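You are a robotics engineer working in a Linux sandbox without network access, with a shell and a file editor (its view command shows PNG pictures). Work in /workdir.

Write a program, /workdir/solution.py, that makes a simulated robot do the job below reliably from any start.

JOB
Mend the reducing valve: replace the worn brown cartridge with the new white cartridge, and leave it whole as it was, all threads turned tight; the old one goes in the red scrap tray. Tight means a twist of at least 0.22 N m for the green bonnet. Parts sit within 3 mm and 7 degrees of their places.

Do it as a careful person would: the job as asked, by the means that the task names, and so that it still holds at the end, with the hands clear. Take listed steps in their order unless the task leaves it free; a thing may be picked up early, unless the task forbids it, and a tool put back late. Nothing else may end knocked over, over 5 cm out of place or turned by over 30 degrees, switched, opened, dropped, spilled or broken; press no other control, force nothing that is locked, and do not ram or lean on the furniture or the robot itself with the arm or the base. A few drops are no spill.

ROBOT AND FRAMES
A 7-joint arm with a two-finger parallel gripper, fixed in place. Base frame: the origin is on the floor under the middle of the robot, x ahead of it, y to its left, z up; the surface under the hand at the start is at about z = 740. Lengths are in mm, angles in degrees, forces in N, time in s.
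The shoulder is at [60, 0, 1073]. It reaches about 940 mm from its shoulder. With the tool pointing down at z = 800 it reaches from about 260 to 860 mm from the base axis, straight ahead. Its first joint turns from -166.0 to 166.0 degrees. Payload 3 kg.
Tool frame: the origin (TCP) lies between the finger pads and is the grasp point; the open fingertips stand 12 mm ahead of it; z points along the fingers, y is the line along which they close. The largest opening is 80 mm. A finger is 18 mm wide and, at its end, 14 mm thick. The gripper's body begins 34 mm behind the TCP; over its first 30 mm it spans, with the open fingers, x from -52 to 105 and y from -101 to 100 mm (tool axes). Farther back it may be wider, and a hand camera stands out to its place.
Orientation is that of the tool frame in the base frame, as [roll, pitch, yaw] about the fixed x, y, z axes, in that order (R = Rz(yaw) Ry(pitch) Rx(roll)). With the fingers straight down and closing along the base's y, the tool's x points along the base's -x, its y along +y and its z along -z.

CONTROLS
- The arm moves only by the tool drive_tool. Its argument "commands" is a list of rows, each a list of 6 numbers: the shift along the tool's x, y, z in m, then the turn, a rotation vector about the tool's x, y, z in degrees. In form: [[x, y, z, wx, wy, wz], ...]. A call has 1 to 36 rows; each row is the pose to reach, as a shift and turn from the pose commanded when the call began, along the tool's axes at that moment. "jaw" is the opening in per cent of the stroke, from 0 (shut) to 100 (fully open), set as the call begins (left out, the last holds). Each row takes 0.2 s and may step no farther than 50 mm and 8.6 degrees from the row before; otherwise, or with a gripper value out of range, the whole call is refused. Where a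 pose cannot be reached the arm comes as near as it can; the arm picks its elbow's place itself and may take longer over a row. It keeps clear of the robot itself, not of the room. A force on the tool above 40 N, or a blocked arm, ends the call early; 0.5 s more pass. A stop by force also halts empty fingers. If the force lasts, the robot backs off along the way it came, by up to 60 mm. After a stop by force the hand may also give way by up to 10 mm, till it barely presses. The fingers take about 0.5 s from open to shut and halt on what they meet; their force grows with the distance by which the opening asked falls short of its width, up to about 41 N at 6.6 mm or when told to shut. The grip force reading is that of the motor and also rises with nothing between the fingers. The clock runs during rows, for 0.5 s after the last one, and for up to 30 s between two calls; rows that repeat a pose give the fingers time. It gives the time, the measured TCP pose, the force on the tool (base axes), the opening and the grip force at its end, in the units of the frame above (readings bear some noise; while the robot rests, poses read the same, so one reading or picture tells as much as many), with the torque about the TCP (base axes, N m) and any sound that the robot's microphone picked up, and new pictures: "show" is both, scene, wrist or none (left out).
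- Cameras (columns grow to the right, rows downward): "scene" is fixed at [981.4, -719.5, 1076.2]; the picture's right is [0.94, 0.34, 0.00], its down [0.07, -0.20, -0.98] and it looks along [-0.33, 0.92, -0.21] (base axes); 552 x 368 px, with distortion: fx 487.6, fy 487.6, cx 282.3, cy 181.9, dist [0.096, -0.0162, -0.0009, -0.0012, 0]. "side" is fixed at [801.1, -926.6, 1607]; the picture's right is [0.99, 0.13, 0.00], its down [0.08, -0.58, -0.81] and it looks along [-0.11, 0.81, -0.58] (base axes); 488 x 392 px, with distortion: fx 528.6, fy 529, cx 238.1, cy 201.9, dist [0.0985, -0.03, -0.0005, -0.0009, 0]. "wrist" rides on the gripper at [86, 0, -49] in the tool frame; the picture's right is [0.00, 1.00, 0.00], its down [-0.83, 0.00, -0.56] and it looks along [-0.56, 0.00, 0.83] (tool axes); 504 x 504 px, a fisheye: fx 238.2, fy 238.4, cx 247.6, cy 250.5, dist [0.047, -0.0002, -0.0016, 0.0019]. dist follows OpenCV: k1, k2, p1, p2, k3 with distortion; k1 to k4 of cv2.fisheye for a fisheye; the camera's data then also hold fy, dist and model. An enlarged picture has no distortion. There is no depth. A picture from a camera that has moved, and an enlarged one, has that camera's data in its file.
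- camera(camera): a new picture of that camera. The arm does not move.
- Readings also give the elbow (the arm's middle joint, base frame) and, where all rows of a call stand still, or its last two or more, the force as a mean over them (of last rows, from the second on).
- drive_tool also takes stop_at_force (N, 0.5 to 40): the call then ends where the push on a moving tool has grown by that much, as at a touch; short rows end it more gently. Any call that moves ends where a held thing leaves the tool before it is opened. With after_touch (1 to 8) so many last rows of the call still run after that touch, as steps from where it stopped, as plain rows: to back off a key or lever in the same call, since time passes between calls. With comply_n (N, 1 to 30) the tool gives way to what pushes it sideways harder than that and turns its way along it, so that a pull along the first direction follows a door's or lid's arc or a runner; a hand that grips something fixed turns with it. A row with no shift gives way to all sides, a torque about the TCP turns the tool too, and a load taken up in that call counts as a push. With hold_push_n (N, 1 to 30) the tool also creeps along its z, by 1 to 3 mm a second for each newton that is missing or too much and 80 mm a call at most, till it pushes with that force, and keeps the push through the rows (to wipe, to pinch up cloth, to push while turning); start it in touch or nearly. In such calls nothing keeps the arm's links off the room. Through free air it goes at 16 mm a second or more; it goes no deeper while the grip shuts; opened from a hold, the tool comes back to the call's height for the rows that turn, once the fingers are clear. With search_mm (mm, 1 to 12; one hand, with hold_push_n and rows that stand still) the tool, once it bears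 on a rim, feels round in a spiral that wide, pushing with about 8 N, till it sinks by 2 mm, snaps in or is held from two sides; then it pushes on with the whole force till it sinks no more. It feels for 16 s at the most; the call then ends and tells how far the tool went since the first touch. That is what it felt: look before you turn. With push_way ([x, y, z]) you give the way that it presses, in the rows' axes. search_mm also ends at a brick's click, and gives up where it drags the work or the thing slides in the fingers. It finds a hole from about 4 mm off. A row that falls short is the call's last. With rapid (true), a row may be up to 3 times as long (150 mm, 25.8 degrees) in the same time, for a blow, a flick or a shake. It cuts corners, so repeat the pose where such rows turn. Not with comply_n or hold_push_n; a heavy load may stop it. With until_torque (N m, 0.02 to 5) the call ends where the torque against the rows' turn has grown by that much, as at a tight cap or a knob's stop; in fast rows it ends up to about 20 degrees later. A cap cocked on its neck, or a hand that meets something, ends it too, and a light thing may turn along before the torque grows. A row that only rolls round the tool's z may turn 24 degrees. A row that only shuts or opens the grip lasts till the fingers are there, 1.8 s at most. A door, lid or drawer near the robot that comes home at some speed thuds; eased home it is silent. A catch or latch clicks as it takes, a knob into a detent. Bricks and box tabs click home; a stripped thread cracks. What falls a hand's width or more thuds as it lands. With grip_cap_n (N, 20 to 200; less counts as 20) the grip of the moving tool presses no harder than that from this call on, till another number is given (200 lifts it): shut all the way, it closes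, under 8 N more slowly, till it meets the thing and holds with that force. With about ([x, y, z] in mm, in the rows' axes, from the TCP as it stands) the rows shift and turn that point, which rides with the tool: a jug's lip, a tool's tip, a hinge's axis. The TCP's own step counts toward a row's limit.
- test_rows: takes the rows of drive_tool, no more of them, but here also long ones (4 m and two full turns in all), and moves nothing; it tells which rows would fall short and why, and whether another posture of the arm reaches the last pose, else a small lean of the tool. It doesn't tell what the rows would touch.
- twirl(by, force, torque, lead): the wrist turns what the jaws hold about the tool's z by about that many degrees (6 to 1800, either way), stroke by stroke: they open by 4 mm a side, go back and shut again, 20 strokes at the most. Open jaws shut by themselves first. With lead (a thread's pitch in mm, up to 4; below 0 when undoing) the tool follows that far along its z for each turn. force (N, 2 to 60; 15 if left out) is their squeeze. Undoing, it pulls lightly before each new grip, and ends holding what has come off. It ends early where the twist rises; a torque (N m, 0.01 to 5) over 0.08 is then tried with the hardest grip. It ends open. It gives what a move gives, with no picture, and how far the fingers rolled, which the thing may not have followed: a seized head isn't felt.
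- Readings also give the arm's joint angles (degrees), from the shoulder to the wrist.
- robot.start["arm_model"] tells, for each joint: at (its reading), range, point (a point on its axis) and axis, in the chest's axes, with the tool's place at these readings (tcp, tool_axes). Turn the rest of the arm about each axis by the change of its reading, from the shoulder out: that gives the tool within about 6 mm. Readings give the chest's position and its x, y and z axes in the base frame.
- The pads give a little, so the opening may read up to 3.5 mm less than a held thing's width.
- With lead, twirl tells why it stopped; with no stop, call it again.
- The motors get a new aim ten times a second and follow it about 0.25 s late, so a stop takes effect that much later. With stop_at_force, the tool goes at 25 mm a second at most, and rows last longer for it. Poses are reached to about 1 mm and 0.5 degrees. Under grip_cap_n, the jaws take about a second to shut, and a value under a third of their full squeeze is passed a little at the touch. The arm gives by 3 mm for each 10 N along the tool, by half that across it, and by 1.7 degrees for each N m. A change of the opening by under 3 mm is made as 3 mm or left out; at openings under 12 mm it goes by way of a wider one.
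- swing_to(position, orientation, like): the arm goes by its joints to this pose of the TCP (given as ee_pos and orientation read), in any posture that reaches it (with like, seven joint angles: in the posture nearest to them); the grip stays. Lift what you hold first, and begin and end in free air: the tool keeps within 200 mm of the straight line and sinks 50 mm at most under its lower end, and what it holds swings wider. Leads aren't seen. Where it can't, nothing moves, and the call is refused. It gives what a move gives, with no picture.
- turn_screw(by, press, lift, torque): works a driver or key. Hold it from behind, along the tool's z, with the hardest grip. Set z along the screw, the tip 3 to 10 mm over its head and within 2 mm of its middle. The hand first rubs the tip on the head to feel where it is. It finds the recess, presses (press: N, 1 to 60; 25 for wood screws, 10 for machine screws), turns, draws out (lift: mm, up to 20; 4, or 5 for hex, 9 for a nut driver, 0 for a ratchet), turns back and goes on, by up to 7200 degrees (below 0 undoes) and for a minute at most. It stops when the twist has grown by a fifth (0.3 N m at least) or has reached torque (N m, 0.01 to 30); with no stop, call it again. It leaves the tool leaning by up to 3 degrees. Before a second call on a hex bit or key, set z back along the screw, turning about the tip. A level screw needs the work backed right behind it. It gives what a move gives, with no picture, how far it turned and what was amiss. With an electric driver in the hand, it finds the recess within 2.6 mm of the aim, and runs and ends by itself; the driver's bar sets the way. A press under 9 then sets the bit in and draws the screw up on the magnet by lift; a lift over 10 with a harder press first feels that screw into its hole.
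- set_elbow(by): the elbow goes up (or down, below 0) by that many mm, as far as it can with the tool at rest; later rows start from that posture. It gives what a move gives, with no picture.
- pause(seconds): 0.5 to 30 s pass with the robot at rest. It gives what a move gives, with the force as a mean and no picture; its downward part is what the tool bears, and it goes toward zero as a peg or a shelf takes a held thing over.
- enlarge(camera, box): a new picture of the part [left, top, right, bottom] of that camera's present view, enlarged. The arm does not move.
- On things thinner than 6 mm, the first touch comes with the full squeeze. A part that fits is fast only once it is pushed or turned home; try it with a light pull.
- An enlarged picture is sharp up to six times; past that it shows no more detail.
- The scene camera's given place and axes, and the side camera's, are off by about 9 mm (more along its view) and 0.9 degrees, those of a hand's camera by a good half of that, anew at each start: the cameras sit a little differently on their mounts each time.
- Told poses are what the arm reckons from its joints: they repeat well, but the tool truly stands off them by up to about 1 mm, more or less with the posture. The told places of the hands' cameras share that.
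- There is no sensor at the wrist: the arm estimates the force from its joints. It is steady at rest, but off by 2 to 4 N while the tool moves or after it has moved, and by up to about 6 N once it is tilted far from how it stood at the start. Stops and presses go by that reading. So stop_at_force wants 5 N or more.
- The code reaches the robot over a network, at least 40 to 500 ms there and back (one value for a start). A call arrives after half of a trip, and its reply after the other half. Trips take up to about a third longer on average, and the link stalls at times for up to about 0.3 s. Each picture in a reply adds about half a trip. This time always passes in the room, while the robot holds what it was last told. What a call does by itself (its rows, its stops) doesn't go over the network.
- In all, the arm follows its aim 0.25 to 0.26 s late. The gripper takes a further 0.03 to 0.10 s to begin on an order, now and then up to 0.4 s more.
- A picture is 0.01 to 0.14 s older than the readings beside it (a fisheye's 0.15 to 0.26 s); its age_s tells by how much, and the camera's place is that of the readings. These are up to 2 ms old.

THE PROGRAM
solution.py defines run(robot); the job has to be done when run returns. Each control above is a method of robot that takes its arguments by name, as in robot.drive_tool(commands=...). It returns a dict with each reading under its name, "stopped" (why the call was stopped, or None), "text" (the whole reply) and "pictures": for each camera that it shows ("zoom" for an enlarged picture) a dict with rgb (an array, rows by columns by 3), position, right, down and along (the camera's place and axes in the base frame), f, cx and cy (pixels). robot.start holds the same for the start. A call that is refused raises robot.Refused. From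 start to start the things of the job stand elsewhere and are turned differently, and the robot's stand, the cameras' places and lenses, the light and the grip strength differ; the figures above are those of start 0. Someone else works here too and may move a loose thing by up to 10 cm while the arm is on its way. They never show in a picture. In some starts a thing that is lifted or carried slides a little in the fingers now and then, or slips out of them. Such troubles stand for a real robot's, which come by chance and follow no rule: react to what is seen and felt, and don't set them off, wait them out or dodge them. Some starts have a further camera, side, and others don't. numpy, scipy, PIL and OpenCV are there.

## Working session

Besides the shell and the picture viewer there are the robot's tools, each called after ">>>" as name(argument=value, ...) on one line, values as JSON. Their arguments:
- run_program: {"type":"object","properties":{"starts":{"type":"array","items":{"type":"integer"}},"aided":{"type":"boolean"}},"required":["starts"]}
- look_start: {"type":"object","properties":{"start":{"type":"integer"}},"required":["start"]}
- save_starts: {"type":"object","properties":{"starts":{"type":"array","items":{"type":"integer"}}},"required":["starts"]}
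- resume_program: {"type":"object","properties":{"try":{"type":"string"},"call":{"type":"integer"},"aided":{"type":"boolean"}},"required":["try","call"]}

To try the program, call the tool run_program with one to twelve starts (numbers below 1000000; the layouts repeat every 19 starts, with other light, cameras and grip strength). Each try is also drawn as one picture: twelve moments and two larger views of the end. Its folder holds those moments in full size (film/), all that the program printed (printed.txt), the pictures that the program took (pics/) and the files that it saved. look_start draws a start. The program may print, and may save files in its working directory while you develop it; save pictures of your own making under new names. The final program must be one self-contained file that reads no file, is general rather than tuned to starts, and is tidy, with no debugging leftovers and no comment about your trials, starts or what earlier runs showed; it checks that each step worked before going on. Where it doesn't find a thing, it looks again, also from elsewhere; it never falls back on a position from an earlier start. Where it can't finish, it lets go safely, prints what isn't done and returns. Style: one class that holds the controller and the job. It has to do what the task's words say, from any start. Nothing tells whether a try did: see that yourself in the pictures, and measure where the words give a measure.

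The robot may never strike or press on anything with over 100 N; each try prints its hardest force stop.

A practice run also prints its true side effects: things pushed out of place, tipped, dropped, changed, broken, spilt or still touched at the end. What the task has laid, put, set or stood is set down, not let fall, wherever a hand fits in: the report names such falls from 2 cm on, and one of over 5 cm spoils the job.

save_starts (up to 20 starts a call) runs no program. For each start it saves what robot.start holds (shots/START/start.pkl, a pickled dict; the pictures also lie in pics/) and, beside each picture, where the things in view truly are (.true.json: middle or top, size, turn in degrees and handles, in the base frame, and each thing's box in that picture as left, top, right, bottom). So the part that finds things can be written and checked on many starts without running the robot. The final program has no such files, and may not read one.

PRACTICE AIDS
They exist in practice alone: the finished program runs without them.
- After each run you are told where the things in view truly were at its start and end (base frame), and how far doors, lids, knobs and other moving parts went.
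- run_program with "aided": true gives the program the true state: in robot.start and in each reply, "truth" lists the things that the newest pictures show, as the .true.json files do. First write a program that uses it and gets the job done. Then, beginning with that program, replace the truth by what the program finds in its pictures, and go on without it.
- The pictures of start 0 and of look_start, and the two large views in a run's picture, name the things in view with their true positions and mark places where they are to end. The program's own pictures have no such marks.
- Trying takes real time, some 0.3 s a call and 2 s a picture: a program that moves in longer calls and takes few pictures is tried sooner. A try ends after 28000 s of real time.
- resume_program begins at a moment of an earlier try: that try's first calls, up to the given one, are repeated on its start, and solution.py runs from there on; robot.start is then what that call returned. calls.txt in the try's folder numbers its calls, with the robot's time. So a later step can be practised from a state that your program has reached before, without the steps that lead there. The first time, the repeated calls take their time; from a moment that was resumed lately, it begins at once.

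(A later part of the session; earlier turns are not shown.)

View /workdir/runs/043_start139/film.png

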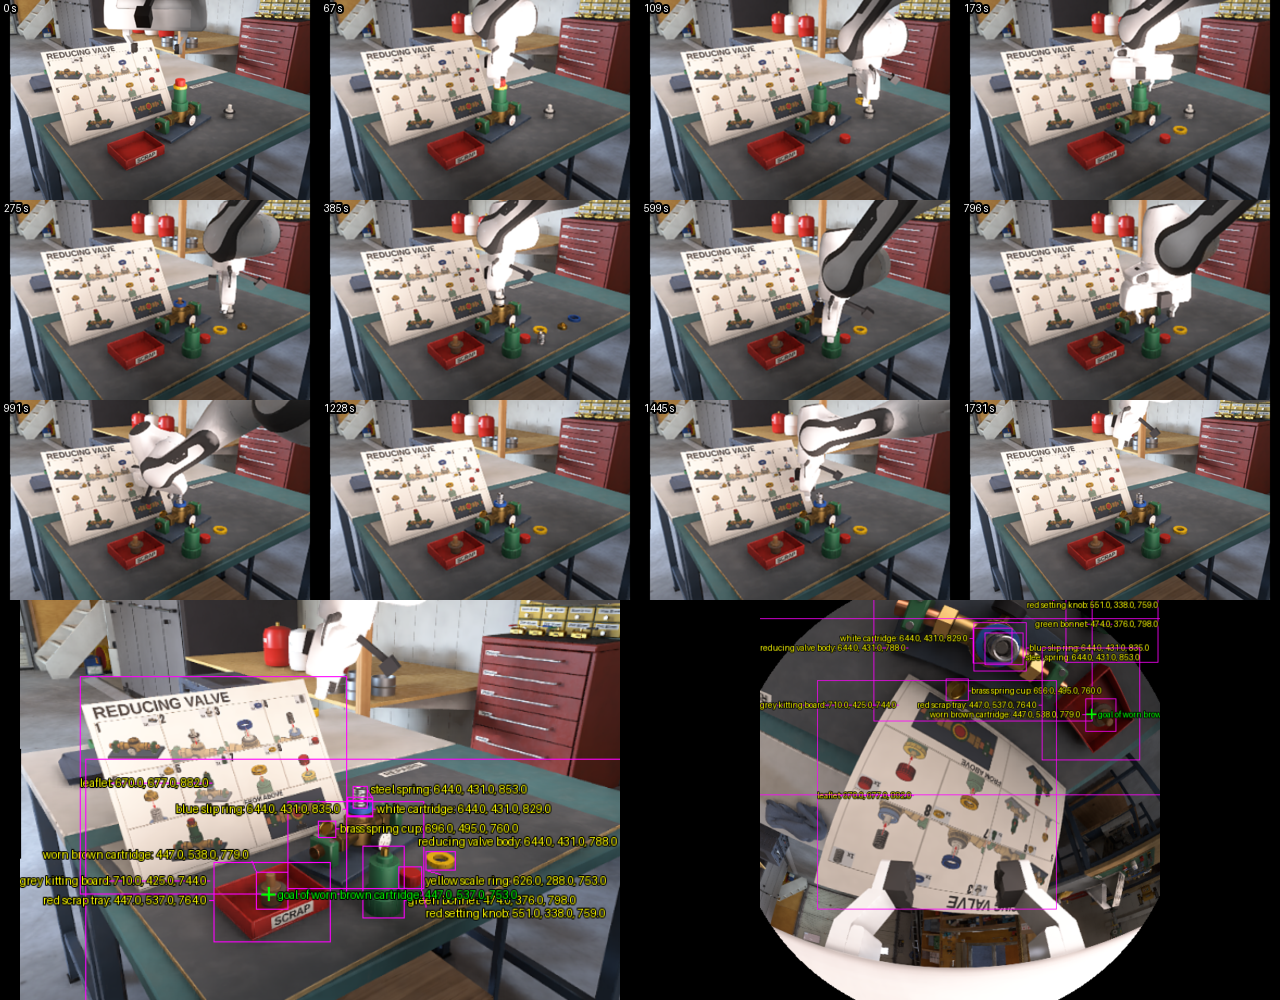

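>>> run_program(starts=[130,137,139,133,140], aided=true)

```text
start 130: the program ran to its end; ended at 1001 s after 473 calls; force stops 0; side effects: none; picture: runs/044_start130/film.png
truly, at the start (base frame, mm): reducing valve body middle [667.0, 210.0, 788.0], turned -77.0 degrees; white cartridge middle [858.0, -72.0, 775.0], turned 75.0 degrees; yellow scale ring middle [667.0, 210.0, 898.0], turned -77.0 degrees; green bonnet middle [667.0, 210.0, 864.0], turned -77.0 degrees; red setting knob middle [667.0, 210.0, 913.0], turned -77.0 degrees; red scrap tray top [536.0, 390.0, 753.0], turned -48.0 degrees
truly, at the end (base frame, mm): reducing valve body middle [667.0, 210.0, 788.0], turned -77.0 degrees; white cartridge middle [668.0, 210.0, 829.0], turned 101.0 degrees; yellow scale ring middle [667.0, 210.0, 898.0], turned -122.0 degrees; green bonnet middle [667.0, 210.0, 864.0], turned -134.0 degrees; red setting knob middle [667.0, 210.0, 913.0], turned -78.0 degrees; worn brown cartridge middle [537.0, 393.0, 779.0], turned -55.0 degrees; red scrap tray top [536.0, 390.0, 753.0], turned -48.0 degrees; grey kitting board middle [787.0, 254.0, 744.0], turned -48.0 degrees; red scrap tray middle [536.0, 390.0, 764.0], turned -48.0 degrees; leaflet middle [770.0, 509.0, 882.0], turned -48.0 degrees
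Setback: the fingers missed the slip ring.
Done: the new cartridge is in, the valve is whole and tight, and the worn one is in the tray.

start 137: the program ran to its end; ended at 997 s after 423 calls; force stops 0; side effects: none; picture: runs/044_start137/film.png
truly, at the start (base frame, mm): reducing valve body middle [526.0, 252.0, 788.0], turned -57.0 degrees; white cartridge middle [733.0, 40.0, 775.0], turned 176.0 degrees; yellow scale ring middle [526.0, 252.0, 898.0], turned -57.0 degrees; green bonnet middle [526.0, 252.0, 864.0], turned -57.0 degrees; red setting knob middle [526.0, 252.0, 913.0], turned -57.0 degrees; red scrap tray top [390.0, 468.0, 753.0], turned -46.0 degrees; red scrap tray middle [390.0, 468.0, 764.0], turned -46.0 degrees; leaflet middle [621.0, 594.0, 882.0], turned -46.0 degrees
truly, at the end (base frame, mm): reducing valve body middle [526.0, 252.0, 788.0], turned -57.0 degrees; white cartridge middle [527.0, 252.0, 829.0], turned -156.0 degrees; yellow scale ring middle [526.0, 251.0, 898.0], turned -58.0 degrees; green bonnet middle [526.0, 252.0, 864.0], turned -133.0 degrees; red setting knob middle [526.0, 252.0, 913.0], turned 63.0 degrees; worn brown cartridge middle [391.0, 470.0, 779.0], turned -31.0 degrees; red scrap tray top [390.0, 468.0, 753.0], turned -46.0 degrees; grey kitting board middle [646.0, 340.0, 744.0], turned -46.0 degrees; red scrap tray middle [390.0, 468.0, 764.0], turned -46.0 degrees; leaflet middle [621.0, 594.0, 882.0], turned -46.0 degrees
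Setback: the spring cup slipped.
Done: the new cartridge is in, the valve is whole and tight, and the worn one is in the tray.

start 139: the program ran to its end; ended at 805 s after 396 calls; force stops 0; side effects: none; picture: runs/044_start139/film.png
truly, at the start (base frame, mm): reducing valve body middle [644.0, 431.0, 788.0], turned -31.0 degrees; white cartridge middle [742.0, 253.0, 775.0], turned 8.0 degrees; yellow scale ring middle [644.0, 431.0, 898.0], turned -31.0 degrees; green bonnet middle [644.0, 431.0, 864.0], turned -31.0 degrees; red setting knob middle [644.0, 431.0, 913.0], turned -31.0 degrees; red scrap tray top [447.0, 537.0, 753.0], turned -42.0 degrees; red scrap tray middle [447.0, 537.0, 764.0], turned -42.0 degrees
truly, at the end (base frame, mm): reducing valve body middle [644.0, 431.0, 788.0], turned -31.0 degrees; white cartridge middle [645.0, 432.0, 829.0], turned 24.0 degrees; yellow scale ring middle [645.0, 432.0, 898.0], turned 3.0 degrees; green bonnet middle [644.0, 431.0, 864.0], turned -110.0 degrees; red setting knob middle [644.0, 431.0, 913.0], turned -46.0 degrees; worn brown cartridge middle [448.0, 538.0, 779.0], turned -10.0 degrees; red scrap tray top [447.0, 537.0, 753.0], turned -42.0 degrees; grey kitting board middle [710.0, 425.0, 744.0], turned -42.0 degrees; leaflet middle [670.0, 677.0, 882.0], turned -42.0 degrees; red scrap tray middle [447.0, 537.0, 764.0], turned -42.0 degrees
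Done: the new cartridge is in, the valve is whole and tight, and the worn one is in the tray.

start 133: the program ran to its end; ended at 1025 s after 438 calls; force stops 0; side effects: none; picture: runs/044_start133/film.png
truly, at the start (base frame, mm): reducing valve body middle [762.0, 157.0, 788.0], turned -39.0 degrees; white cartridge middle [910.0, -138.0, 775.0], turned -7.0 degrees; yellow scale ring middle [762.0, 157.0, 898.0], turned -39.0 degrees; green bonnet middle [762.0, 157.0, 864.0], turned -39.0 degrees; red setting knob middle [762.0, 157.0, 913.0], turned -39.0 degrees; red scrap tray top [547.0, 301.0, 753.0], turned -45.0 degrees; red scrap tray middle [547.0, 301.0, 764.0], turned -45.0 degrees
truly, at the end (base frame, mm): reducing valve body middle [762.0, 157.0, 788.0], turned -39.0 degrees; white cartridge middle [763.0, 157.0, 829.0], turned -60.0 degrees; yellow scale ring middle [763.0, 156.0, 898.0], turned -39.0 degrees; green bonnet middle [762.0, 157.0, 864.0], turned -113.0 degrees; red setting knob middle [762.0, 157.0, 913.0], turned -39.0 degrees; worn brown cartridge middle [548.0, 302.0, 779.0], turned -19.0 degrees; red scrap tray top [547.0, 301.0, 753.0], turned -45.0 degrees; grey kitting board middle [806.0, 179.0, 744.0], turned -45.0 degrees; leaflet middle [776.0, 432.0, 882.0], turned -45.0 degrees; red scrap tray middle [547.0, 301.0, 764.0], turned -45.0 degrees
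Setback: the slip ring is not at its place.
Done: the new cartridge is in, the valve is whole and tight, and the worn one is in the tray.

start 140: the program ran to its end; ended at 957 s after 456 calls; force stops 0; side effects: none; picture: runs/044_start140/film.png
truly, at the start (base frame, mm): reducing valve body middle [712.0, 197.0, 788.0], turned -43.0 degrees; white cartridge middle [857.0, 54.0, 775.0], turned 141.0 degrees; yellow scale ring middle [712.0, 197.0, 898.0], turned -43.0 degrees; green bonnet middle [712.0, 197.0, 864.0], turned -43.0 degrees; red setting knob middle [712.0, 197.0, 913.0], turned -43.0 degrees; red scrap tray top [549.0, 344.0, 753.0], turned -42.0 degrees
truly, at the end (base frame, mm): reducing valve body middle [712.0, 197.0, 788.0], turned -43.0 degrees; white cartridge middle [713.0, 198.0, 829.0], turned 138.0 degrees; yellow scale ring middle [712.0, 198.0, 898.0], turned -13.0 degrees; green bonnet middle [712.0, 197.0, 864.0], turned -120.0 degrees; red setting knob middle [712.0, 197.0, 913.0], turned -43.0 degrees; worn brown cartridge middle [550.0, 348.0, 779.0], turned -25.0 degrees; red scrap tray top [549.0, 344.0, 753.0], turned -42.0 degrees; grey kitting board middle [813.0, 234.0, 744.0], turned -42.0 degrees; leaflet middle [770.0, 486.0, 882.0], turned -42.0 degrees; red scrap tray middle [549.0, 344.0, 764.0], turned -42.0 degrees
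Setback: the slip ring is not at its place.
Done: the new cartridge is in, the valve is whole and tight, and the worn one is in the tray.
```

```bash
cd /workdir && ls runs/043_start130; awk '$1>=165 && $1<=240' runs/043_start130/calls.txt | awk '{printf "%s:%s:%s ",$1,$2,substr($4,1,3)}'; echo; ls runs/043_start130/pics | grep png | sed -n 22,56p | tr '\n' ' '; cat dev/mont.py
```

```text
calls.txt
film
film.png
pics
printed.txt
solution.py
165:375.2:enl 166:378.5:dri 167:378.7:cam 168:384.5:dri 169:387.1:dri 170:387.3:enl 171:389.1:dri 172:390.6:dri 173:391.7:dri 174:393.0:dri 175:398.7:dri 176:399.8:dri 177:401.9:dri 178:403.8:dri 179:405.2:dri 180:406.3:dri 181:410.2:dri 182:412.5:dri 183:412.6:enl 184:415.9:dri 185:416.1:enl 186:419.1:dri 187:419.2:enl 188:424.4:dri 189:427.0:dri 190:427.1:enl 191:428.6:dri 192:430.1:dri 193:431.2:dri 194:436.9:dri 195:438.0:dri 196:440.1:dri 197:442.3:dri 198:443.2:dri 199:444.3:dri 200:448.4:dri 201:450.7:dri 202:450.8:enl 203:453.9:dri 204:454.0:enl 205:457.1:dri 206:457.2:enl 207:466.3:dri 208:473.0:dri 209:473.2:cam 210:476.2:dri 211:476.4:cam 212:479.6:dri 213:479.8:cam 214:487.4:dri 215:487.6:enl 216:491.2:dri 217:491.4:enl 218:495.0:dri 219:495.2:enl 220:505.5:dri 221:507.6:dri 222:507.8:enl 223:510.8:dri 224:511.0:enl 225:514.0:dri 226:514.2:enl 227:523.7:dri 228:523.9:enl 229:526.9:dri 230:527.1:enl 231:530.1:dri 232:530.3:enl 233:539.5:dri 234:539.7:enl 235:542.7:dri 236:542.9:enl 237:545.9:dri 238:546.1:enl 239:558.0:dri 240:560.1:dri 
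149_zoom.png 164_zoom.png 166_zoom.png 182_zoom.png 184_zoom.png 193_wrist.png 201_zoom.png 203_wrist.png 206_zoom.png 221_zoom.png 223_zoom.png 225_zoom.png 228_zoom.png 241_zoom.png 243_zoom.png 245_zoom.png 249_wrist.png 251_wrist.png 253_wrist.png 255_zoom.png 258_zoom.png 260_zoom.png 263_zoom.png 265_zoom.png 267_zoom.png 270_zoom.png 272_zoom.png 274_zoom.png 276_zoom.png 278_zoom.png 280_zoom.png 284_zoom.png 286_zoom.png 289_zoom.png 293_wrist.png import sys
from PIL import Image, ImageDraw
def mont(files,out,cols=3,size=500):
    rows=(len(files)+cols-1)//cols
    ims=[Image.open(f).convert('RGB') for f in files]
    for i,m in enumerate(ims):
        k=size/max(m.size); ims[i]=m.resize((int(m.width*k),int(m.height*k)),Image.LANCZOS)
    h=max(m.height for m in ims)
    M=Image.new('RGB',(cols*size,rows*h))
    for i,m in enumerate(ims):
        ImageDraw.Draw(m).text((3,3),files[i].split('/')[-1],fill=(255,255,0))
        M.paste(m,((i%cols)*size,(i//cols)*h))
    M.save(out)
if __name__=='__main__':
    mont(sys.argv[4:],sys.argv[1],int(sys.argv[2]),int(sys.argv[3]))
```

```bash
cd /workdir && P=runs/043_start130/pics; python3 dev/mont.py dev/o.png 4 380 $P/206_zoom.png $P/221_zoom.png $P/223_zoom.png $P/225_zoom.png $P/228_zoom.png $P/241_zoom.png $P/243_zoom.png $P/245_zoom.png $P/249_wrist.png $P/251_wrist.png $P/253_wrist.png $P/255_zoom.png; for n in 206 221 223 225 228 241 243 245; do cat $P/${n}_zoom.json | cut -c1-200; echo; done
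```

```text
{"position": [785.5, -132.4, 860.1], "right": [-0.6451, 0.7641, 0.0033], "down": [0.5011, 0.4198, 0.7567], "along": [0.5768, 0.4899, -0.6537], "f": 632.4, "cx": 310.2, "cy": 275.7, "age_s": 0.221}

{"position": [794.7, 19.0, 890.1], "right": [0.9644, 0.2643, 0.0017], "down": [0.2181, -0.7999, 0.5592], "along": [0.1492, -0.5389, -0.829], "f": 651.2, "cx": 145.9, "cy": 171.3, "age_s": 0.227}

{"position": [756.2, -125.2, 889.9], "right": [-0.7091, 0.7051, 0.0032], "down": [0.5837, 0.5844, 0.5636], "along": [0.3955, 0.4015, -0.8261], "f": 649.0, "cx": 435.5, "cy": 139.0, "age_s": 0.243}

{"position": [899.4, -85.8, 890.2], "right": [-0.2578, -0.9662, 0.0008], "down": [-0.7995, 0.2138, 0.5614], "along": [-0.5426, 0.144, -0.8275], "f": 489.7, "cx": 331.4, "cy": 373.2, "age_s": 0.224}

{"position": [784.1, -132.8, 860.9], "right": [-0.6397, 0.7687, 0.0005], "down": [0.5022, 0.4174, 0.7573], "along": [0.5819, 0.4847, -0.653], "f": 641.3, "cx": 310.9, "cy": 275.8, "age_s": 0.226}

{"position": [793.5, 20.6, 889.7], "right": [0.9651, 0.2619, 0.0013], "down": [0.2156, -0.7975, 0.5634], "along": [0.1486, -0.5435, -0.8262], "f": 607.9, "cx": 305.6, "cy": 228.6, "age_s": 0.221}

{"position": [755.2, -123.8, 889.7], "right": [-0.7119, 0.7023, -0.0011], "down": [0.5799, 0.5887, 0.5632], "along": [0.3962, 0.4003, -0.8263], "f": 615.9, "cx": 306.0, "cy": 228.4, "age_s": 0.225}

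{"position": [899.2, -84.2, 889.7], "right": [-0.2514, -0.9679, -0.0013], "down": [-0.7992, 0.2069, 0.5644], "along": [-0.5459, 0.1429, -0.8256], "f": 608.6, "cx": 302.5, "cy": 228.5, "age_s": 0.24}
```

View /workdir/dev/o.png

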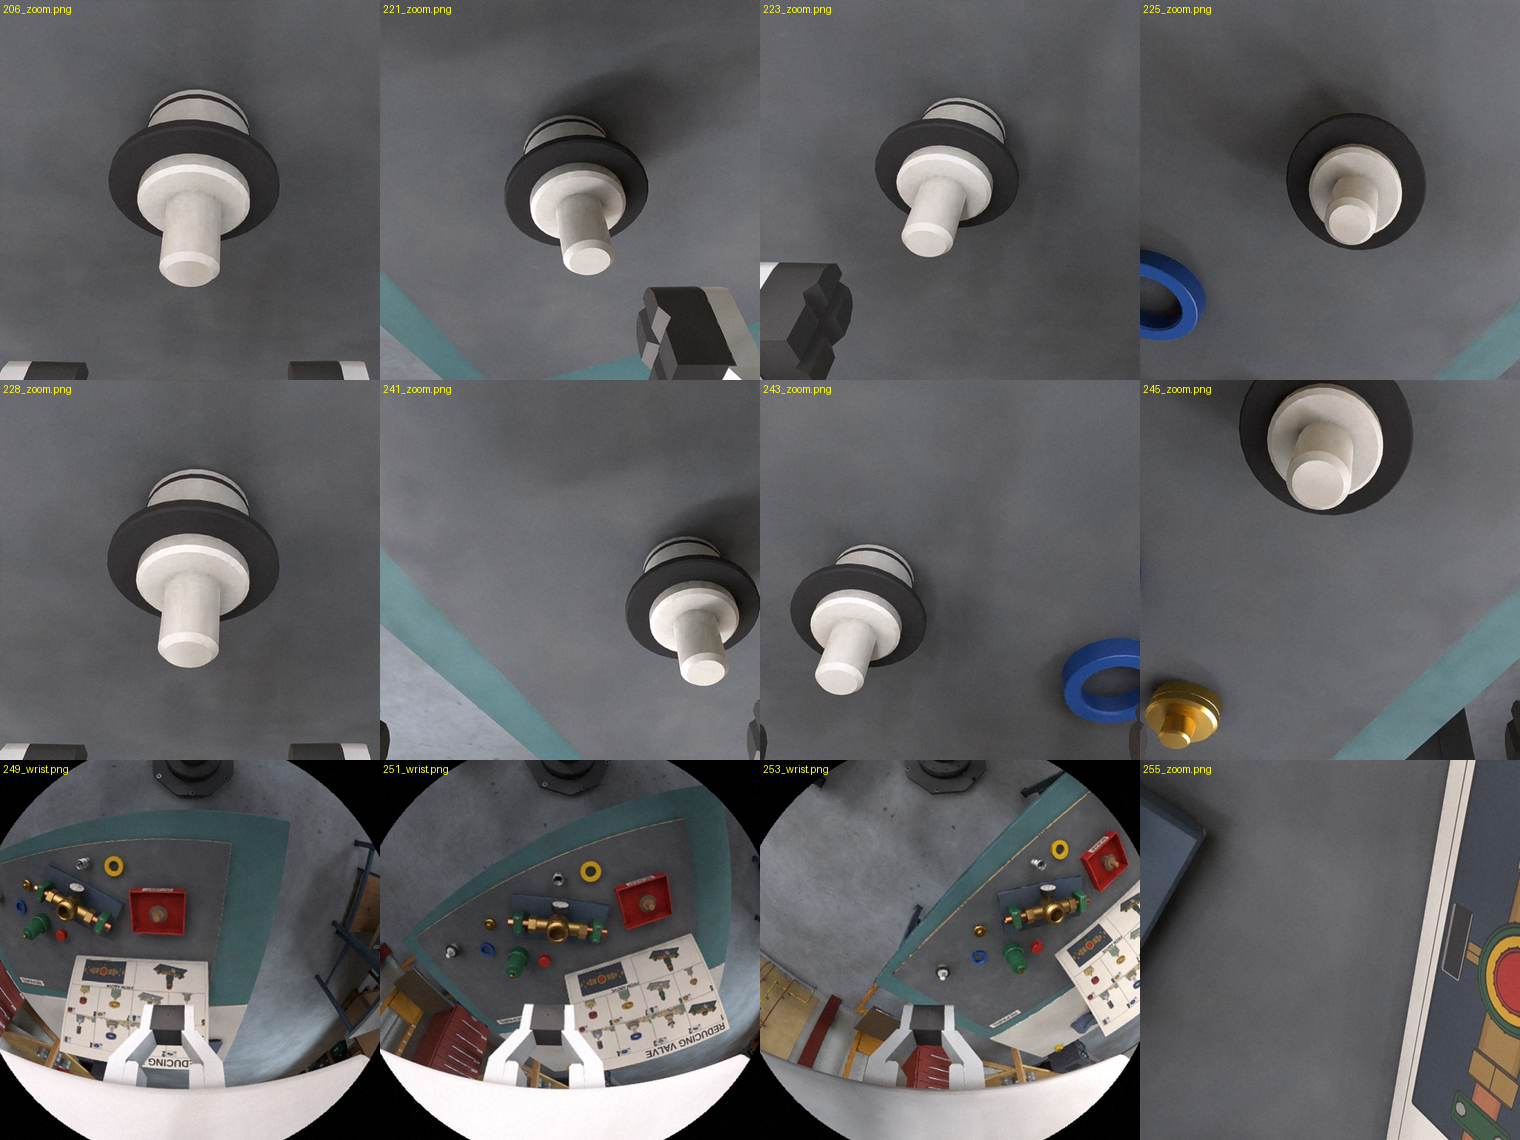

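```bash
cd /workdir && wc -l src.py && sed -n 1,420p src.py
```

```text
1299 src.py
"""Replace the cartridge of a reducing valve, guided by the hand camera and by touch.

Lengths are in mm and angles in degrees. All parts are round: a profile is the half section
of one, as (radius, height over its foot).
"""
from types import SimpleNamespace as Record

import cv2
import numpy as np
from scipy.spatial.transform import Rotation

BODY = [(0, 54), (15.4, 54), (15.4, 76.4), (17, 78), (22.4, 78), (24.1, 76.3), (24.1, 66), (27.8, 66),
        (27.8, 53), (0, 53)]
CARTRIDGE = [(0, 0), (13.5, 0), (15, 1.7), (15, 24), (22.5, 24), (22.5, 26.5), (14.5, 27), (14.5, 30.8),
             (13.3, 32), (7, 32), (7, 50.6), (5.5, 52), (0, 52)]
# seat: height of the foot over the board when fitted; entry: height over the seat from which it is
# guided; waist: height over its foot at which it is best gripped (on the bonnet, its solid cap and not the
# seam under that, in which a pad can catch); fit: how it holds.
PARTS = {
    'worn': dict(label='worn cartridge', colour='brown', seat=54, entry=18, waist=48, fit='push',
                 profile=CARTRIDGE),
    'new': dict(label='new cartridge', colour='light', seat=54, entry=18, waist=48, fit='push',
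                profile=CARTRIDGE),
    'slip': dict(label='slip ring', colour='blue', seat=81, entry=7, waist=5, fit='loose',
                 profile=[(15, 1), (16, 0), (22.4, 0), (22.4, 10), (16, 10), (15, 9)]),
    'spring': dict(label='spring', colour='light', seat=86, entry=5, waist=29, fit='loose',
                   profile=[(8.5, 0), *((12.2, height) for height in np.linspace(0, 35.1, 10)), (8.5, 35.1)]),
    'cup': dict(label='spring cup', colour='brass', seat=116, entry=2.5, waist=5, fit='loose',
                profile=[(0, 6), (12.7, 6), (12.7, 0), (16.4, 0), (16.4, 9.6), (14.9, 11.2), (7, 11.2), (7, 19.2),
                         (6, 20.2), (0, 20.2)]),
    'bonnet': dict(label='bonnet', colour='green', seat=66, entry=19, waist=74, fit='thread',
                   profile=[(0, 26), (24.5, 26), (24.5, 0), (29.1, 0), (29.1, 26.5), (27, 28.4), (22, 28.4), (22, 77),
                            (21.3, 78), (12, 78), (12, 85.5), (10.4, 87), (6, 87), (6, 96.7), (4.7, 98), (0, 98)]),
    'scale': dict(label='scale ring', colour='yellow', seat=144, entry=11, waist=4, fit='loose',
                  profile=[(12.5, 1.1), (13.6, 0), (23.5, 0), (23.5, 9), (13.6, 9), (12.5, 7.9)]),
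    'knob': dict(label='setting knob', colour='red', seat=154, entry=6, waist=12, fit='snap',
                 profile=[(0, 10), (6, 10), (6, 0), (17, 0), (17, 18), (15, 20), (0, 20)]),
}
ABOVE_CARTRIDGE = ['slip', 'spring', 'cup', 'bonnet', 'scale', 'knob']
EITHER_WAY_UP = ('slip', 'spring', 'scale')
WOBBLY = ('spring', 'cup')  # these have play on the valve
FLANGE = 27.0               # height of the cartridge's flange over its foot
PITCH, THREAD = 2.0, 8.0    # the bonnet's thread: advance per turn, and length
TWIST, FIRM = 0.3, 0.5      # N m: the mean of several readings, or a single one, that is safely over 0.22
# The valve's plate, pipes, clamps and gauge as posts (along, across, radius, top).
FITTINGS = ([(u, v, 14, 10) for u in range(-110, 111, 20) for v in range(-50, 51, 20)]
            + [(u, 0, 19, 60) for u in range(-60, 61, 15)] + [(u, 0, 11, 52) for u in (-112, -80, 80, 112)]
            + [(u, v, 12, 60) for u in (-95, 95) for v in (-14, 0, 14)] + [(u, -50, 13, 60) for u in (-9, 0, 9)])
# colour: (hue, hue tolerance, least saturation)
HUES = {'red': (2, 14, .55), 'brown': (20, 12, .3), 'brass': (38, 14, .45), 'yellow': (48, 14, .55),
        'green': (140, 22, .33), 'teal': (180, 18, .17), 'blue': (220, 18, .45)}
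# Points on the hand's hull in tool axes: its body, the box on its back, the camera, and the wrist.
HAND = ([(x, y, z) for x, z in ((-22, -34), (0, -34), (22, -34), (-31, -62), (31, -62)) for y in range(-102, 103, 17)]
        + [(-52, y, -58) for y in range(-60, 61, 20)]
        + [(x, y, z) for x, z in ((50, -62), (68, -46), (86, -34), (105, -52)) for y in (-14, 14)]
        + [(r * np.cos(a), r * np.sin(a), z) for r, z in ((95, -112), (80, -180), (80, -260))
           for a in np.radians(range(0, 360, 20))])
LEAFLET = 420.0             # its width
LOOKOUTS = ((530, (45, 20, -5)), (680, (0, 22, 44)), (450, (65, 35, 5, -25)))   # distance and azimuths
LEANS = (0, 15, -20, 28, -35, -50)
BOARD_TOP = 749.0           # nominal; corrected by touch
SHOULDER = np.array([60.0, 0.0, 1073.0])
REACH = 780.0               # from the shoulder's axis, with the fingers straight down
FINGERTIP = 12.0
PLAY = 18.0                 # by which the fingers open beyond a part
SLIDE = 16.0                # by which a part can slide down in the fingers and still be held
BERTH = 125.0               # within which a tall part can keep the hand from a low one
SURE = 0.46                 # share of a part's edges that has to show for it to count as found
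CELL = 2.5                  # of the maps of the board
UP = np.array([0.0, 0.0, 1.0])


class ValveRepair:
    """Controller and job. After a RuntimeError the next step starts from the state it left; a LookupError ends all."""

    def __init__(self, robot):
        self.robot, self.snapped = robot, False
        self.note(robot.start)
        self.pos, self.rot = self.tcp.copy(), self.tcp_rot.copy()
        self.yaw, self.lean = self.heading(-self.rot[:, 0]), 0.0
        self.opening = robot.start['finger_gap']
        self.lens = robot.start['pictures']['wrist']
        self.eye = (self.lens['position'] - self.pos) @ self.rot
        self.sight = self.rot.T @ self.picture_axes(self.lens)
        self.mount = np.zeros(6)
        self.floor = BOARD_TOP
        self.parts = {name: self.new_part(name) for name in PARTS}
        self.stack = [self.parts[name] for name in ['worn'] + ABOVE_CARTRIDGE]
        self.held = self.hold = self.crowded = None
        self.shaken, self.bumped, self.spring_offset = False, False, np.zeros(2)
        self.valve = self.tray = self.grey = self.table = self.room = self.first_views = None
        self.fittings, self.leaflet = np.zeros((0, 4)), np.zeros((0, 4))
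        self.grid = np.stack(np.meshgrid(np.arange(100, 1100, CELL), np.arange(-500, 900, CELL), indexing='ij'), -1)

    @staticmethod
    def new_part(name):
        """A part's data and state: its pose if known, else a hint of its place; the grasps that failed on it."""
        part = Record(name=name, **PARTS[name], foot=None, axis=UP, hint=None, missed=[])
        part.profile = np.array(part.profile, float)
        part.profiles, part.coiled = [part.profile], name == 'spring'
        part.radius, part.height = part.profile.max(0)
        part.size = max(2 * part.radius, part.height)
        sides = list(zip(part.profile, np.roll(part.profile, -1, 0)))
        radii = [max(radius for (radius, a), (_, b) in sides if min(a, b) <= height < max(a, b))
                 for height in range(int(part.height))]
        part.width = 2 * radii[part.waist] - 1
        part.skin = np.array([[(radius * np.cos(a), radius * np.sin(a), height + 0.5)
                               for a in np.radians(range(0, 360, 6))] for height, radius in enumerate(radii)])
        return part

    # ---- geometry

    @staticmethod
    def axes(heading, slope=0.0):
        return Rotation.from_euler('ZY', [heading, slope], degrees=True).as_matrix()

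    @classmethod
    def tool_axes(cls, yaw, lean=0.0):
        """Fingers down, closing across the heading yaw, and leaning toward that heading."""
        return cls.axes(yaw, -lean) * [-1, 1, -1]

    @staticmethod
    def heading(vector):
        return float(np.degrees(np.arctan2(vector[1], vector[0])))

    @staticmethod
    def slope(axis):
        return float(np.degrees(np.arctan2(np.hypot(*axis[:2]), axis[2])))

    @staticmethod
    def nearest_turn(angle, reference):
        return reference + (angle - reference + 180) % 360 - 180

    @staticmethod
    def apart(place, other):
        return np.linalg.norm(place[..., :2] - other[..., :2], axis=-1)

    def frame(self, axis):
        return self.axes(self.heading(axis), self.slope(axis))

    def azimuth(self, place):
        return self.heading(place[:2] - SHOULDER[:2])

    def point(self, place, height=0.0):
        return np.array([place[0], place[1], self.floor + height])

    @staticmethod
    def underside(part, axis):
        """Height of the part's lowest point over its foot."""
        return (part.profile @ [-np.hypot(*axis[:2]), axis[2]]).min()

    def placed(self):
        """The loose parts whose poses are known."""
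        return [part for part in self.parts.values() if part.foot is not None]

    def stack_top(self):
        return max([BODY[3][1]] + [part.seat + part.height for part in self.stack])

    def skin(self, part, foot, axis, spacing=1):
        """Points on the outside of the part in that pose."""
        return foot + part.skin[::spacing, ::spacing].reshape(-1, 3) @ self.frame(axis).T

    def held_pose(self, pos, rot):
        """Foot and axis of the held part with the tool in that pose."""
        return pos + rot @ self.hold.foot, rot @ self.hold.axis

    def carry_pose(self, ground, yaw, lean=None):
        """Place of the TCP, yaw and lean at which the held part rests on that point; upright if no lean is given."""
        lean = self.hold.lean if lean is None else lean
        foot, axis = self.held_pose(np.zeros(3), self.tool_axes(yaw, lean))
        middle = foot + axis * self.held.height / 2
        return ground - [*middle[:2], foot[2] + self.underside(self.held, axis)], yaw, lean

    # ---- room for the hand

    def obstacles(self, skip=None):
        """All known things as upright posts (x, y, radius, top)."""
        posts = [self.leaflet]
        if self.valve is not None:
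            rings = np.vstack([BODY] + [part.profile + [0, part.seat] for part in self.stack])
            posts += [np.c_[np.tile(self.valve, (len(rings), 1)), rings], self.fittings + [*self.valve, 0, 0]]
        if self.tray is not None and (skip is None or self.apart(skip.foot, self.tray) > 65):
            posts.append([[*self.tray, 85, 30]])
        for part in self.parts.values():
            if part.foot is not None and part is not skip:
                for radius, height in part.profile[part.profile[:, 0] > 0]:
                    x, y, z = part.foot + height * part.axis
                    posts.append([[x, y, radius, z - self.floor + radius * np.hypot(*part.axis[:2])]])
            elif part.hint is not None and part is not skip:
                posts.append([[*part.hint[:2], part.size / 2, part.hint[2] - self.floor + part.size / 2]])
        return np.vstack(posts) + [0, 0, 0, self.floor]

    def clearance(self, pos, yaw, lean, opening, posts, loaded=False):
        """Least gap between the posts and the hand, with its load, in that pose or above it."""
        fingers = [(x, side * (opening / 2 + out), z) for x in (-9, 9) for side in (-1, 1)
                   for out, z in ((0, 12), (14, 12), (24, -12))]
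        rot = self.tool_axes(yaw, lean)
        points = pos + np.array(HAND + fingers) @ rot.T
        over_board = 4 * (points[:len(HAND), 2].min() - self.floor)
        if loaded:
            points = np.vstack([points, self.skin(self.held, *self.held_pose(pos, rot), 5)])
        posts = posts[self.apart(posts, pos) < posts[:, 2] + 150 + 4 * abs(lean)]
        beside = self.apart(points[:, None], posts) - posts[:, 2]
        return np.maximum(beside, points[:, 2:] - posts[:, 3]).min(initial=over_board)

    def reachable(self, pos, yaw, lean):
        """Whether the wrist stays within the arm's length, there and a little above, and off its joints' ends."""
        way, turn = self.tool_axes(yaw, lean)[:, 2], yaw - self.azimuth(pos)
        wrists = pos - 210 * way - SHOULDER + [[0, 0, 0], [0, 0, 70]]
        length = np.hypot(np.linalg.norm(np.cross(wrists, way), axis=1) - 88, wrists @ way).max()
        bent_back = lean * np.cos(np.radians(turn)) > (self.apart(pos, SHOULDER) - 160) / 12
        return length < 700 and -95 <= turn <= (185 if lean > -40 else 160) and not bent_back

    def approaches(self, part):
        """(cost, waist, yaw, lean) of the ways to come at a part; cheap ones leave it easy to stand up."""
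        azimuth, slope = self.azimuth(part.foot), self.slope(part.axis)
        in_line = self.heading(part.axis) + np.arange(-360, 271, 90) if slope > 2 else []
        waists = {part.waist, *range(part.waist % 9, int(part.height), 9 if slope > 30 else 100)}
        for yaw in [*(azimuth + np.arange(-90, 181, 15)), *in_line]:
            along, across, up = part.axis @ self.axes(yaw)
            forward = self.heading([up, along])
            for lean in {*LEANS, round(np.clip(-forward, min(LEANS), max(LEANS)))}:
                tilt = self.nearest_turn(lean + forward, 0)
                cost = (10 * abs(across) + 5 * (abs(tilt) > 4) + max(0, -50 - tilt, tilt - 28) / 10
                        if abs(across) < 0.1 else 20 + 20 * abs(across) * np.hypot(along, up))
                cost += abs(lean) / 60 + abs(yaw - azimuth - 45) / 100
                cost += sum(6 for missed in part.missed if np.hypot(*(missed - [yaw, lean])) < 25)
                yield from ((cost + min(4, abs(waist - part.waist) / 3), waist, yaw, lean) for waist in waists)

    def pinch(self, skin, pos, yaw, lean):
        """How fingers that come down to that pose meet the skin: (TCP centred on it, width, least opening, depth)."""
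        rot = self.tool_axes(yaw, lean)
        x, y, z = ((skin - pos) @ rot).T
        met = (np.abs(x) < 9.5) & (z < FINGERTIP + 0.5)
        if not met.any() or z[met].min() > FINGERTIP - 4.5 or z[np.abs(x) < 24].min() < -32:
            return None
        low, high = y[met].min(), y[met].max()
        passed = np.any([(np.abs(x - way[0]) < 10.5) & (z - way[2] < FINGERTIP + 1.5)
                         for way in np.outer(np.arange(0, 60, 10), rot[2])], axis=0)
        depths = [FINGERTIP - z[met & (np.abs(x) < 7) & (np.abs(y - side) < 0.5)].min(initial=FINGERTIP)
                  for side in (low, high)]
        middle = (low + high) / 2
        return pos + middle * rot[:, 1], high - low - 1, 2 * np.abs(y[passed] - middle).max() + 7, np.mean(depths)

    def best_grasp(self, part, posts):
        """The grasp with the most room and the best hold; its offset is that of the TCP from the part's foot."""
        skin, best = self.skin(part, part.foot, part.axis), Record(rating=-np.inf)
        rest = part.foot[2] + self.underside(part, part.axis)
        posts = posts[posts[:, 3] > rest + 3]
        for cost, waist, yaw, lean in sorted(self.approaches(part)):
            pos, rot = part.foot + waist * part.axis, self.tool_axes(yaw, lean)
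            pos[2] = max(pos[2], rest + 1.5 - FINGERTIP * rot[2, 2] + 9 * abs(rot[2, 0]))
            for lift in range(0, 40, 3) if 12 - cost > best.rating and self.reachable(pos, yaw, lean) else ():
                pinch = self.pinch(skin, pos + lift * UP, yaw, lean)
                if pinch and pinch[2] < 80 and 12 - cost - lift / 3 > best.rating:
                    place, width, opening, depth = pinch
                    room = min(self.clearance(place, yaw, lean, opening, posts), 12)
                    square = abs(part.axis @ rot[:, 1]) < 0.1
                    proper = square and abs(width - part.width) < 2.5
                    rating = room - cost - lift / 3 - 3 * max(0, 7 - depth) - 2 * (not proper) - (room < 2) * 30
                    if rating > best.rating:
                        best = Record(rating=rating, room=room, offset=place - part.foot, yaw=yaw, lean=lean,
                                      width=width, square=square, proper=proper and waist == part.waist and lift < 4,
                                      opening=min(80, opening + 2 * np.clip(room - 5, 0, 6)))
        return best

    # ---- motion

    def note(self, reply):
        self.reading = reply
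        self.snapped |= 'heard: snap' in reply.get('text', '')
        self.tcp = np.array(reply['ee_pos'], float)
        self.tcp_rot = Rotation.from_euler('xyz', reply['orientation'], degrees=True).as_matrix()

    def adopt(self, share):
        """Take that share of the measured pose for the commanded one, so that later rows make up for the error."""
        self.pos = self.pos + share * (self.tcp - self.pos)
        error = Rotation.from_matrix(self.rot.T @ self.tcp_rot).as_rotvec()
        self.rot = self.rot @ Rotation.from_rotvec(share * error).as_matrix()

    def drive(self, poses, **options):
        """Run through poses (place, yaw, lean); tell whether the last one was reached without a stop."""
        for first in range(0, len(poses), 36):
            chunk = poses[first:first + 36]
            rows = [[*((pos - self.pos) @ self.rot / 1000),
                     *Rotation.from_matrix(self.rot.T @ self.tool_axes(yaw, lean)).as_rotvec(degrees=True)]
                    for pos, yaw, lean in chunk]
            self.note(self.robot.drive_tool(commands=[[float(x) for x in row] for row in rows], **options))
            stop = self.reading['stopped'] or ('out of reach' if 'out of reach' in self.reading['text'] else '')
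            along = [np.linalg.norm(pos - self.tcp) + 50 * np.linalg.norm(self.tool_axes(yaw, lean) - self.tcp_rot)
                     for pos, yaw, lean in chunk]
            pos, self.yaw, self.lean = chunk[int(np.argmin(along)) if stop else -1]
            self.pos, self.rot = np.array(pos, float), self.tool_axes(self.yaw, self.lean)
            if stop and ("row's line" not in stop or 'until_torque' in options):
                self.yaw = self.nearest_turn(self.heading(self.tcp_rot[:, 1]) - 90, self.yaw)
                self.lean = self.heading((self.tcp_rot[:, 2] @ self.axes(self.yaw))[::-2] * [-1, 1])
                self.rot = self.tool_axes(self.yaw, self.lean)
            if "row's line" in stop:
                self.pos[2] = self.tcp[2]
            elif stop:
                self.adopt(1)
            if self.held and not max(1, self.opening - 4.5) < self.reading['finger_gap'] < self.opening + 4.5:
                label = self.held.label
                self.let_go()
                raise RuntimeError(f'the {label} slipped')
            if stop:
                return False
        return True

    @staticmethod
    def leg(start, end, step):
        """Poses (x, y, z, yaw, lean) along a straight line, starting and ending gently."""
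        way = end - start
        length, turn = np.linalg.norm(way[:3]), np.hypot(*way[3:])
        rolling = length < 1e-6 and start[4] == end[4] == 0
        count = int(np.ceil(max(length / step, turn / (21 if rolling else 7.5))))
        speeds = np.r_[0.35, 0.7, np.ones(count - 2), 0.7, 0.35] if count > 2 else np.ones(count)
        return list(start + np.outer(np.cumsum(speeds) / max(speeds.sum(), 1), way))

    def follow(self, corners, step=36.0, **options):
        """Go through poses (x, y, z, yaw, lean) in free air and come to rest."""
        poses = [np.array([*self.pos, self.yaw, self.lean])]
        for corner in corners:
            poses += self.leg(poses[-1], np.array(corner, float), step)
        if not self.drive([(p[:3], p[3], p[4]) for p in poses + poses[-1:]], **options):
            self.bumped = True
            raise RuntimeError('the arm was stopped on its way')

    def go(self, pos, yaw=None, lean=None, **options):
        self.follow([[*pos, self.yaw if yaw is None else yaw, self.lean if lean is None else lean]], **options)

    def free_height(self, poses, height):
        """The least height, from that one up, at which the hand is well clear in these poses (x, y, yaw, lean)."""
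        posts = self.obstacles()
        for x, y, *turn in poses:
            if self.held:
                height = max(height, self.carry_pose(self.point((x, y), 20), *turn)[0][2])
            while self.clearance(np.array([x, y, height]), *turn, self.opening, posts, self.held is not None) < 15:
                height += 5
        return height

    def within_reach(self, place):
        return place - self.axes(self.azimuth(place))[:, 0] * max(0, self.apart(place, SHOULDER) - REACH + 20)

    def travel(self, pos, yaw, lean=0.0, opening=None):
        """Go up, across above everything, and down, by feel where a moved part may stand; empty jaws may change."""
        self.opening = self.opening if opening is None or self.held else opening
        corners = np.array([[*self.pos[:2], self.yaw, self.lean]] + 3 * [[*pos[:2], yaw, lean]])
        slow_turn = 8 + self.apart(pos, self.pos) / 4
        if abs(yaw - self.yaw) > (8 if lean or self.lean else slow_turn):  # the rest of it is a quick, upright roll
            corners[1:3, :2], corners[1:3, 3] = self.within_reach(pos)[:2], 0
            corners[1, 2] = np.clip(yaw, self.yaw - slow_turn, self.yaw + slow_turn)
        way = [pose for start, end in zip(corners, corners[1:])
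               for pose in np.linspace(start, end, int(np.abs(end - start).max() / 12) + 2)]
        anywhere = np.array([[*pos[:2], 400, self.floor + self.parts['bonnet'].size + 10]])
        safe = pos[2] - self.clearance(pos, yaw, lean, self.opening, anywhere, self.held is not None)
        height = min(self.pos[2], max(self.floor + 250, pos[2]))
        height = self.free_height(way, max(height, safe) if self.apart(pos, self.pos) > 30 else height)
        corners = np.insert(corners, 2, [max(height, self.pos[2])] + 3 * [height], axis=1)
        self.follow([*corners, [*pos[:2], max(pos[2], min(height, safe)), yaw, lean]],
                    **({} if self.held else {'jaw': self.opening / 0.8}))
        if self.pos[2] > pos[2] + 0.5 and self.lower(pos[2], force=15, slow=3):
            self.bumped = True
            raise RuntimeError('something is in the way of the hand')

    def hover(self, pos, yaw, lean=0.0, opening=None):
        """Travel to a point, or as near over it as there is room."""
        self.opening = self.opening if opening is None or self.held else opening
        self.travel(np.array([*pos[:2], self.free_height([(*pos[:2], yaw, lean)], pos[2])]), yaw, lean)

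    def lower(self, height, force=7.0, slow=12.0, step=1.5):
        """Go straight to that height, slowly over the last stretch; tell whether something stopped the hand."""
        near = min(self.pos[2], height + slow)
        heights = [*np.linspace(self.pos[2], near, int(np.ceil((self.pos[2] - near) / 20)) + 1)[1:],
                   *np.linspace(near, height, int(np.ceil(abs(near - height) / step)) + 1)[1:], height]
        return not self.drive([(np.array([*self.pos[:2], z]), self.yaw, self.lean) for z in heights],
                              stop_at_force=force)

    def rise(self, by, step=20.0):
        self.go(self.pos + max(by, 0) * UP, step=step)

    def line_up(self, pos, yaw, lean):
        """Go to a pose nearby and take out the arm's own error."""
        self.go(pos, yaw, lean, step=12)
        if np.linalg.norm(pos - self.tcp) + 40 * np.linalg.norm(self.rot - self.tcp_rot) > 0.8:
            self.adopt(0.7)
            self.go(pos, yaw, lean)

    def jaws(self, opening):
        """Move the fingers, anew if a stop by force halts them; tell whether they got through."""
        self.held, self.opening = None, opening
        return any(self.drive([(self.pos, self.yaw, self.lean)], jaw=opening / 0.8) for _ in range(3))

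    def grip(self, part, width):
        """Shut the fingers; tell whether they hold a thing of that width, or anything if it is not known."""
        shut = self.jaws(0)
        self.opening = self.reading['finger_gap']
        self.held = part if shut and (abs(self.opening - width) < 3 if width else self.opening > 1.3) else None
        return self.held is not None

    def release(self):
        self.jaws(min(self.opening + PLAY, 80))

    def let_go(self):
        """Set down right here whatever is still in the fingers, and count the part as lost."""
        part, self.held = self.held, None
        part.foot, part.hint = None, self.point(self.pos, part.height / 2)
        if self.apart(self.pos, self.valve) < 30:
            part.hint = self.point(self.valve, part.seat + part.height / 2)
        if self.reading['finger_gap'] > 3:
            self.lower(self.floor + FINGERTIP, slow=400, step=2.5)
        self.release()
        self.rise(part.hint[2] + part.size / 2 + 30 - self.pos[2], step=8)

    # ---- pictures

    @staticmethod
    def picture_axes(picture):
        return Rotation.from_matrix(np.array([picture['right'], picture['down'], picture['along']]).T).as_matrix()
```

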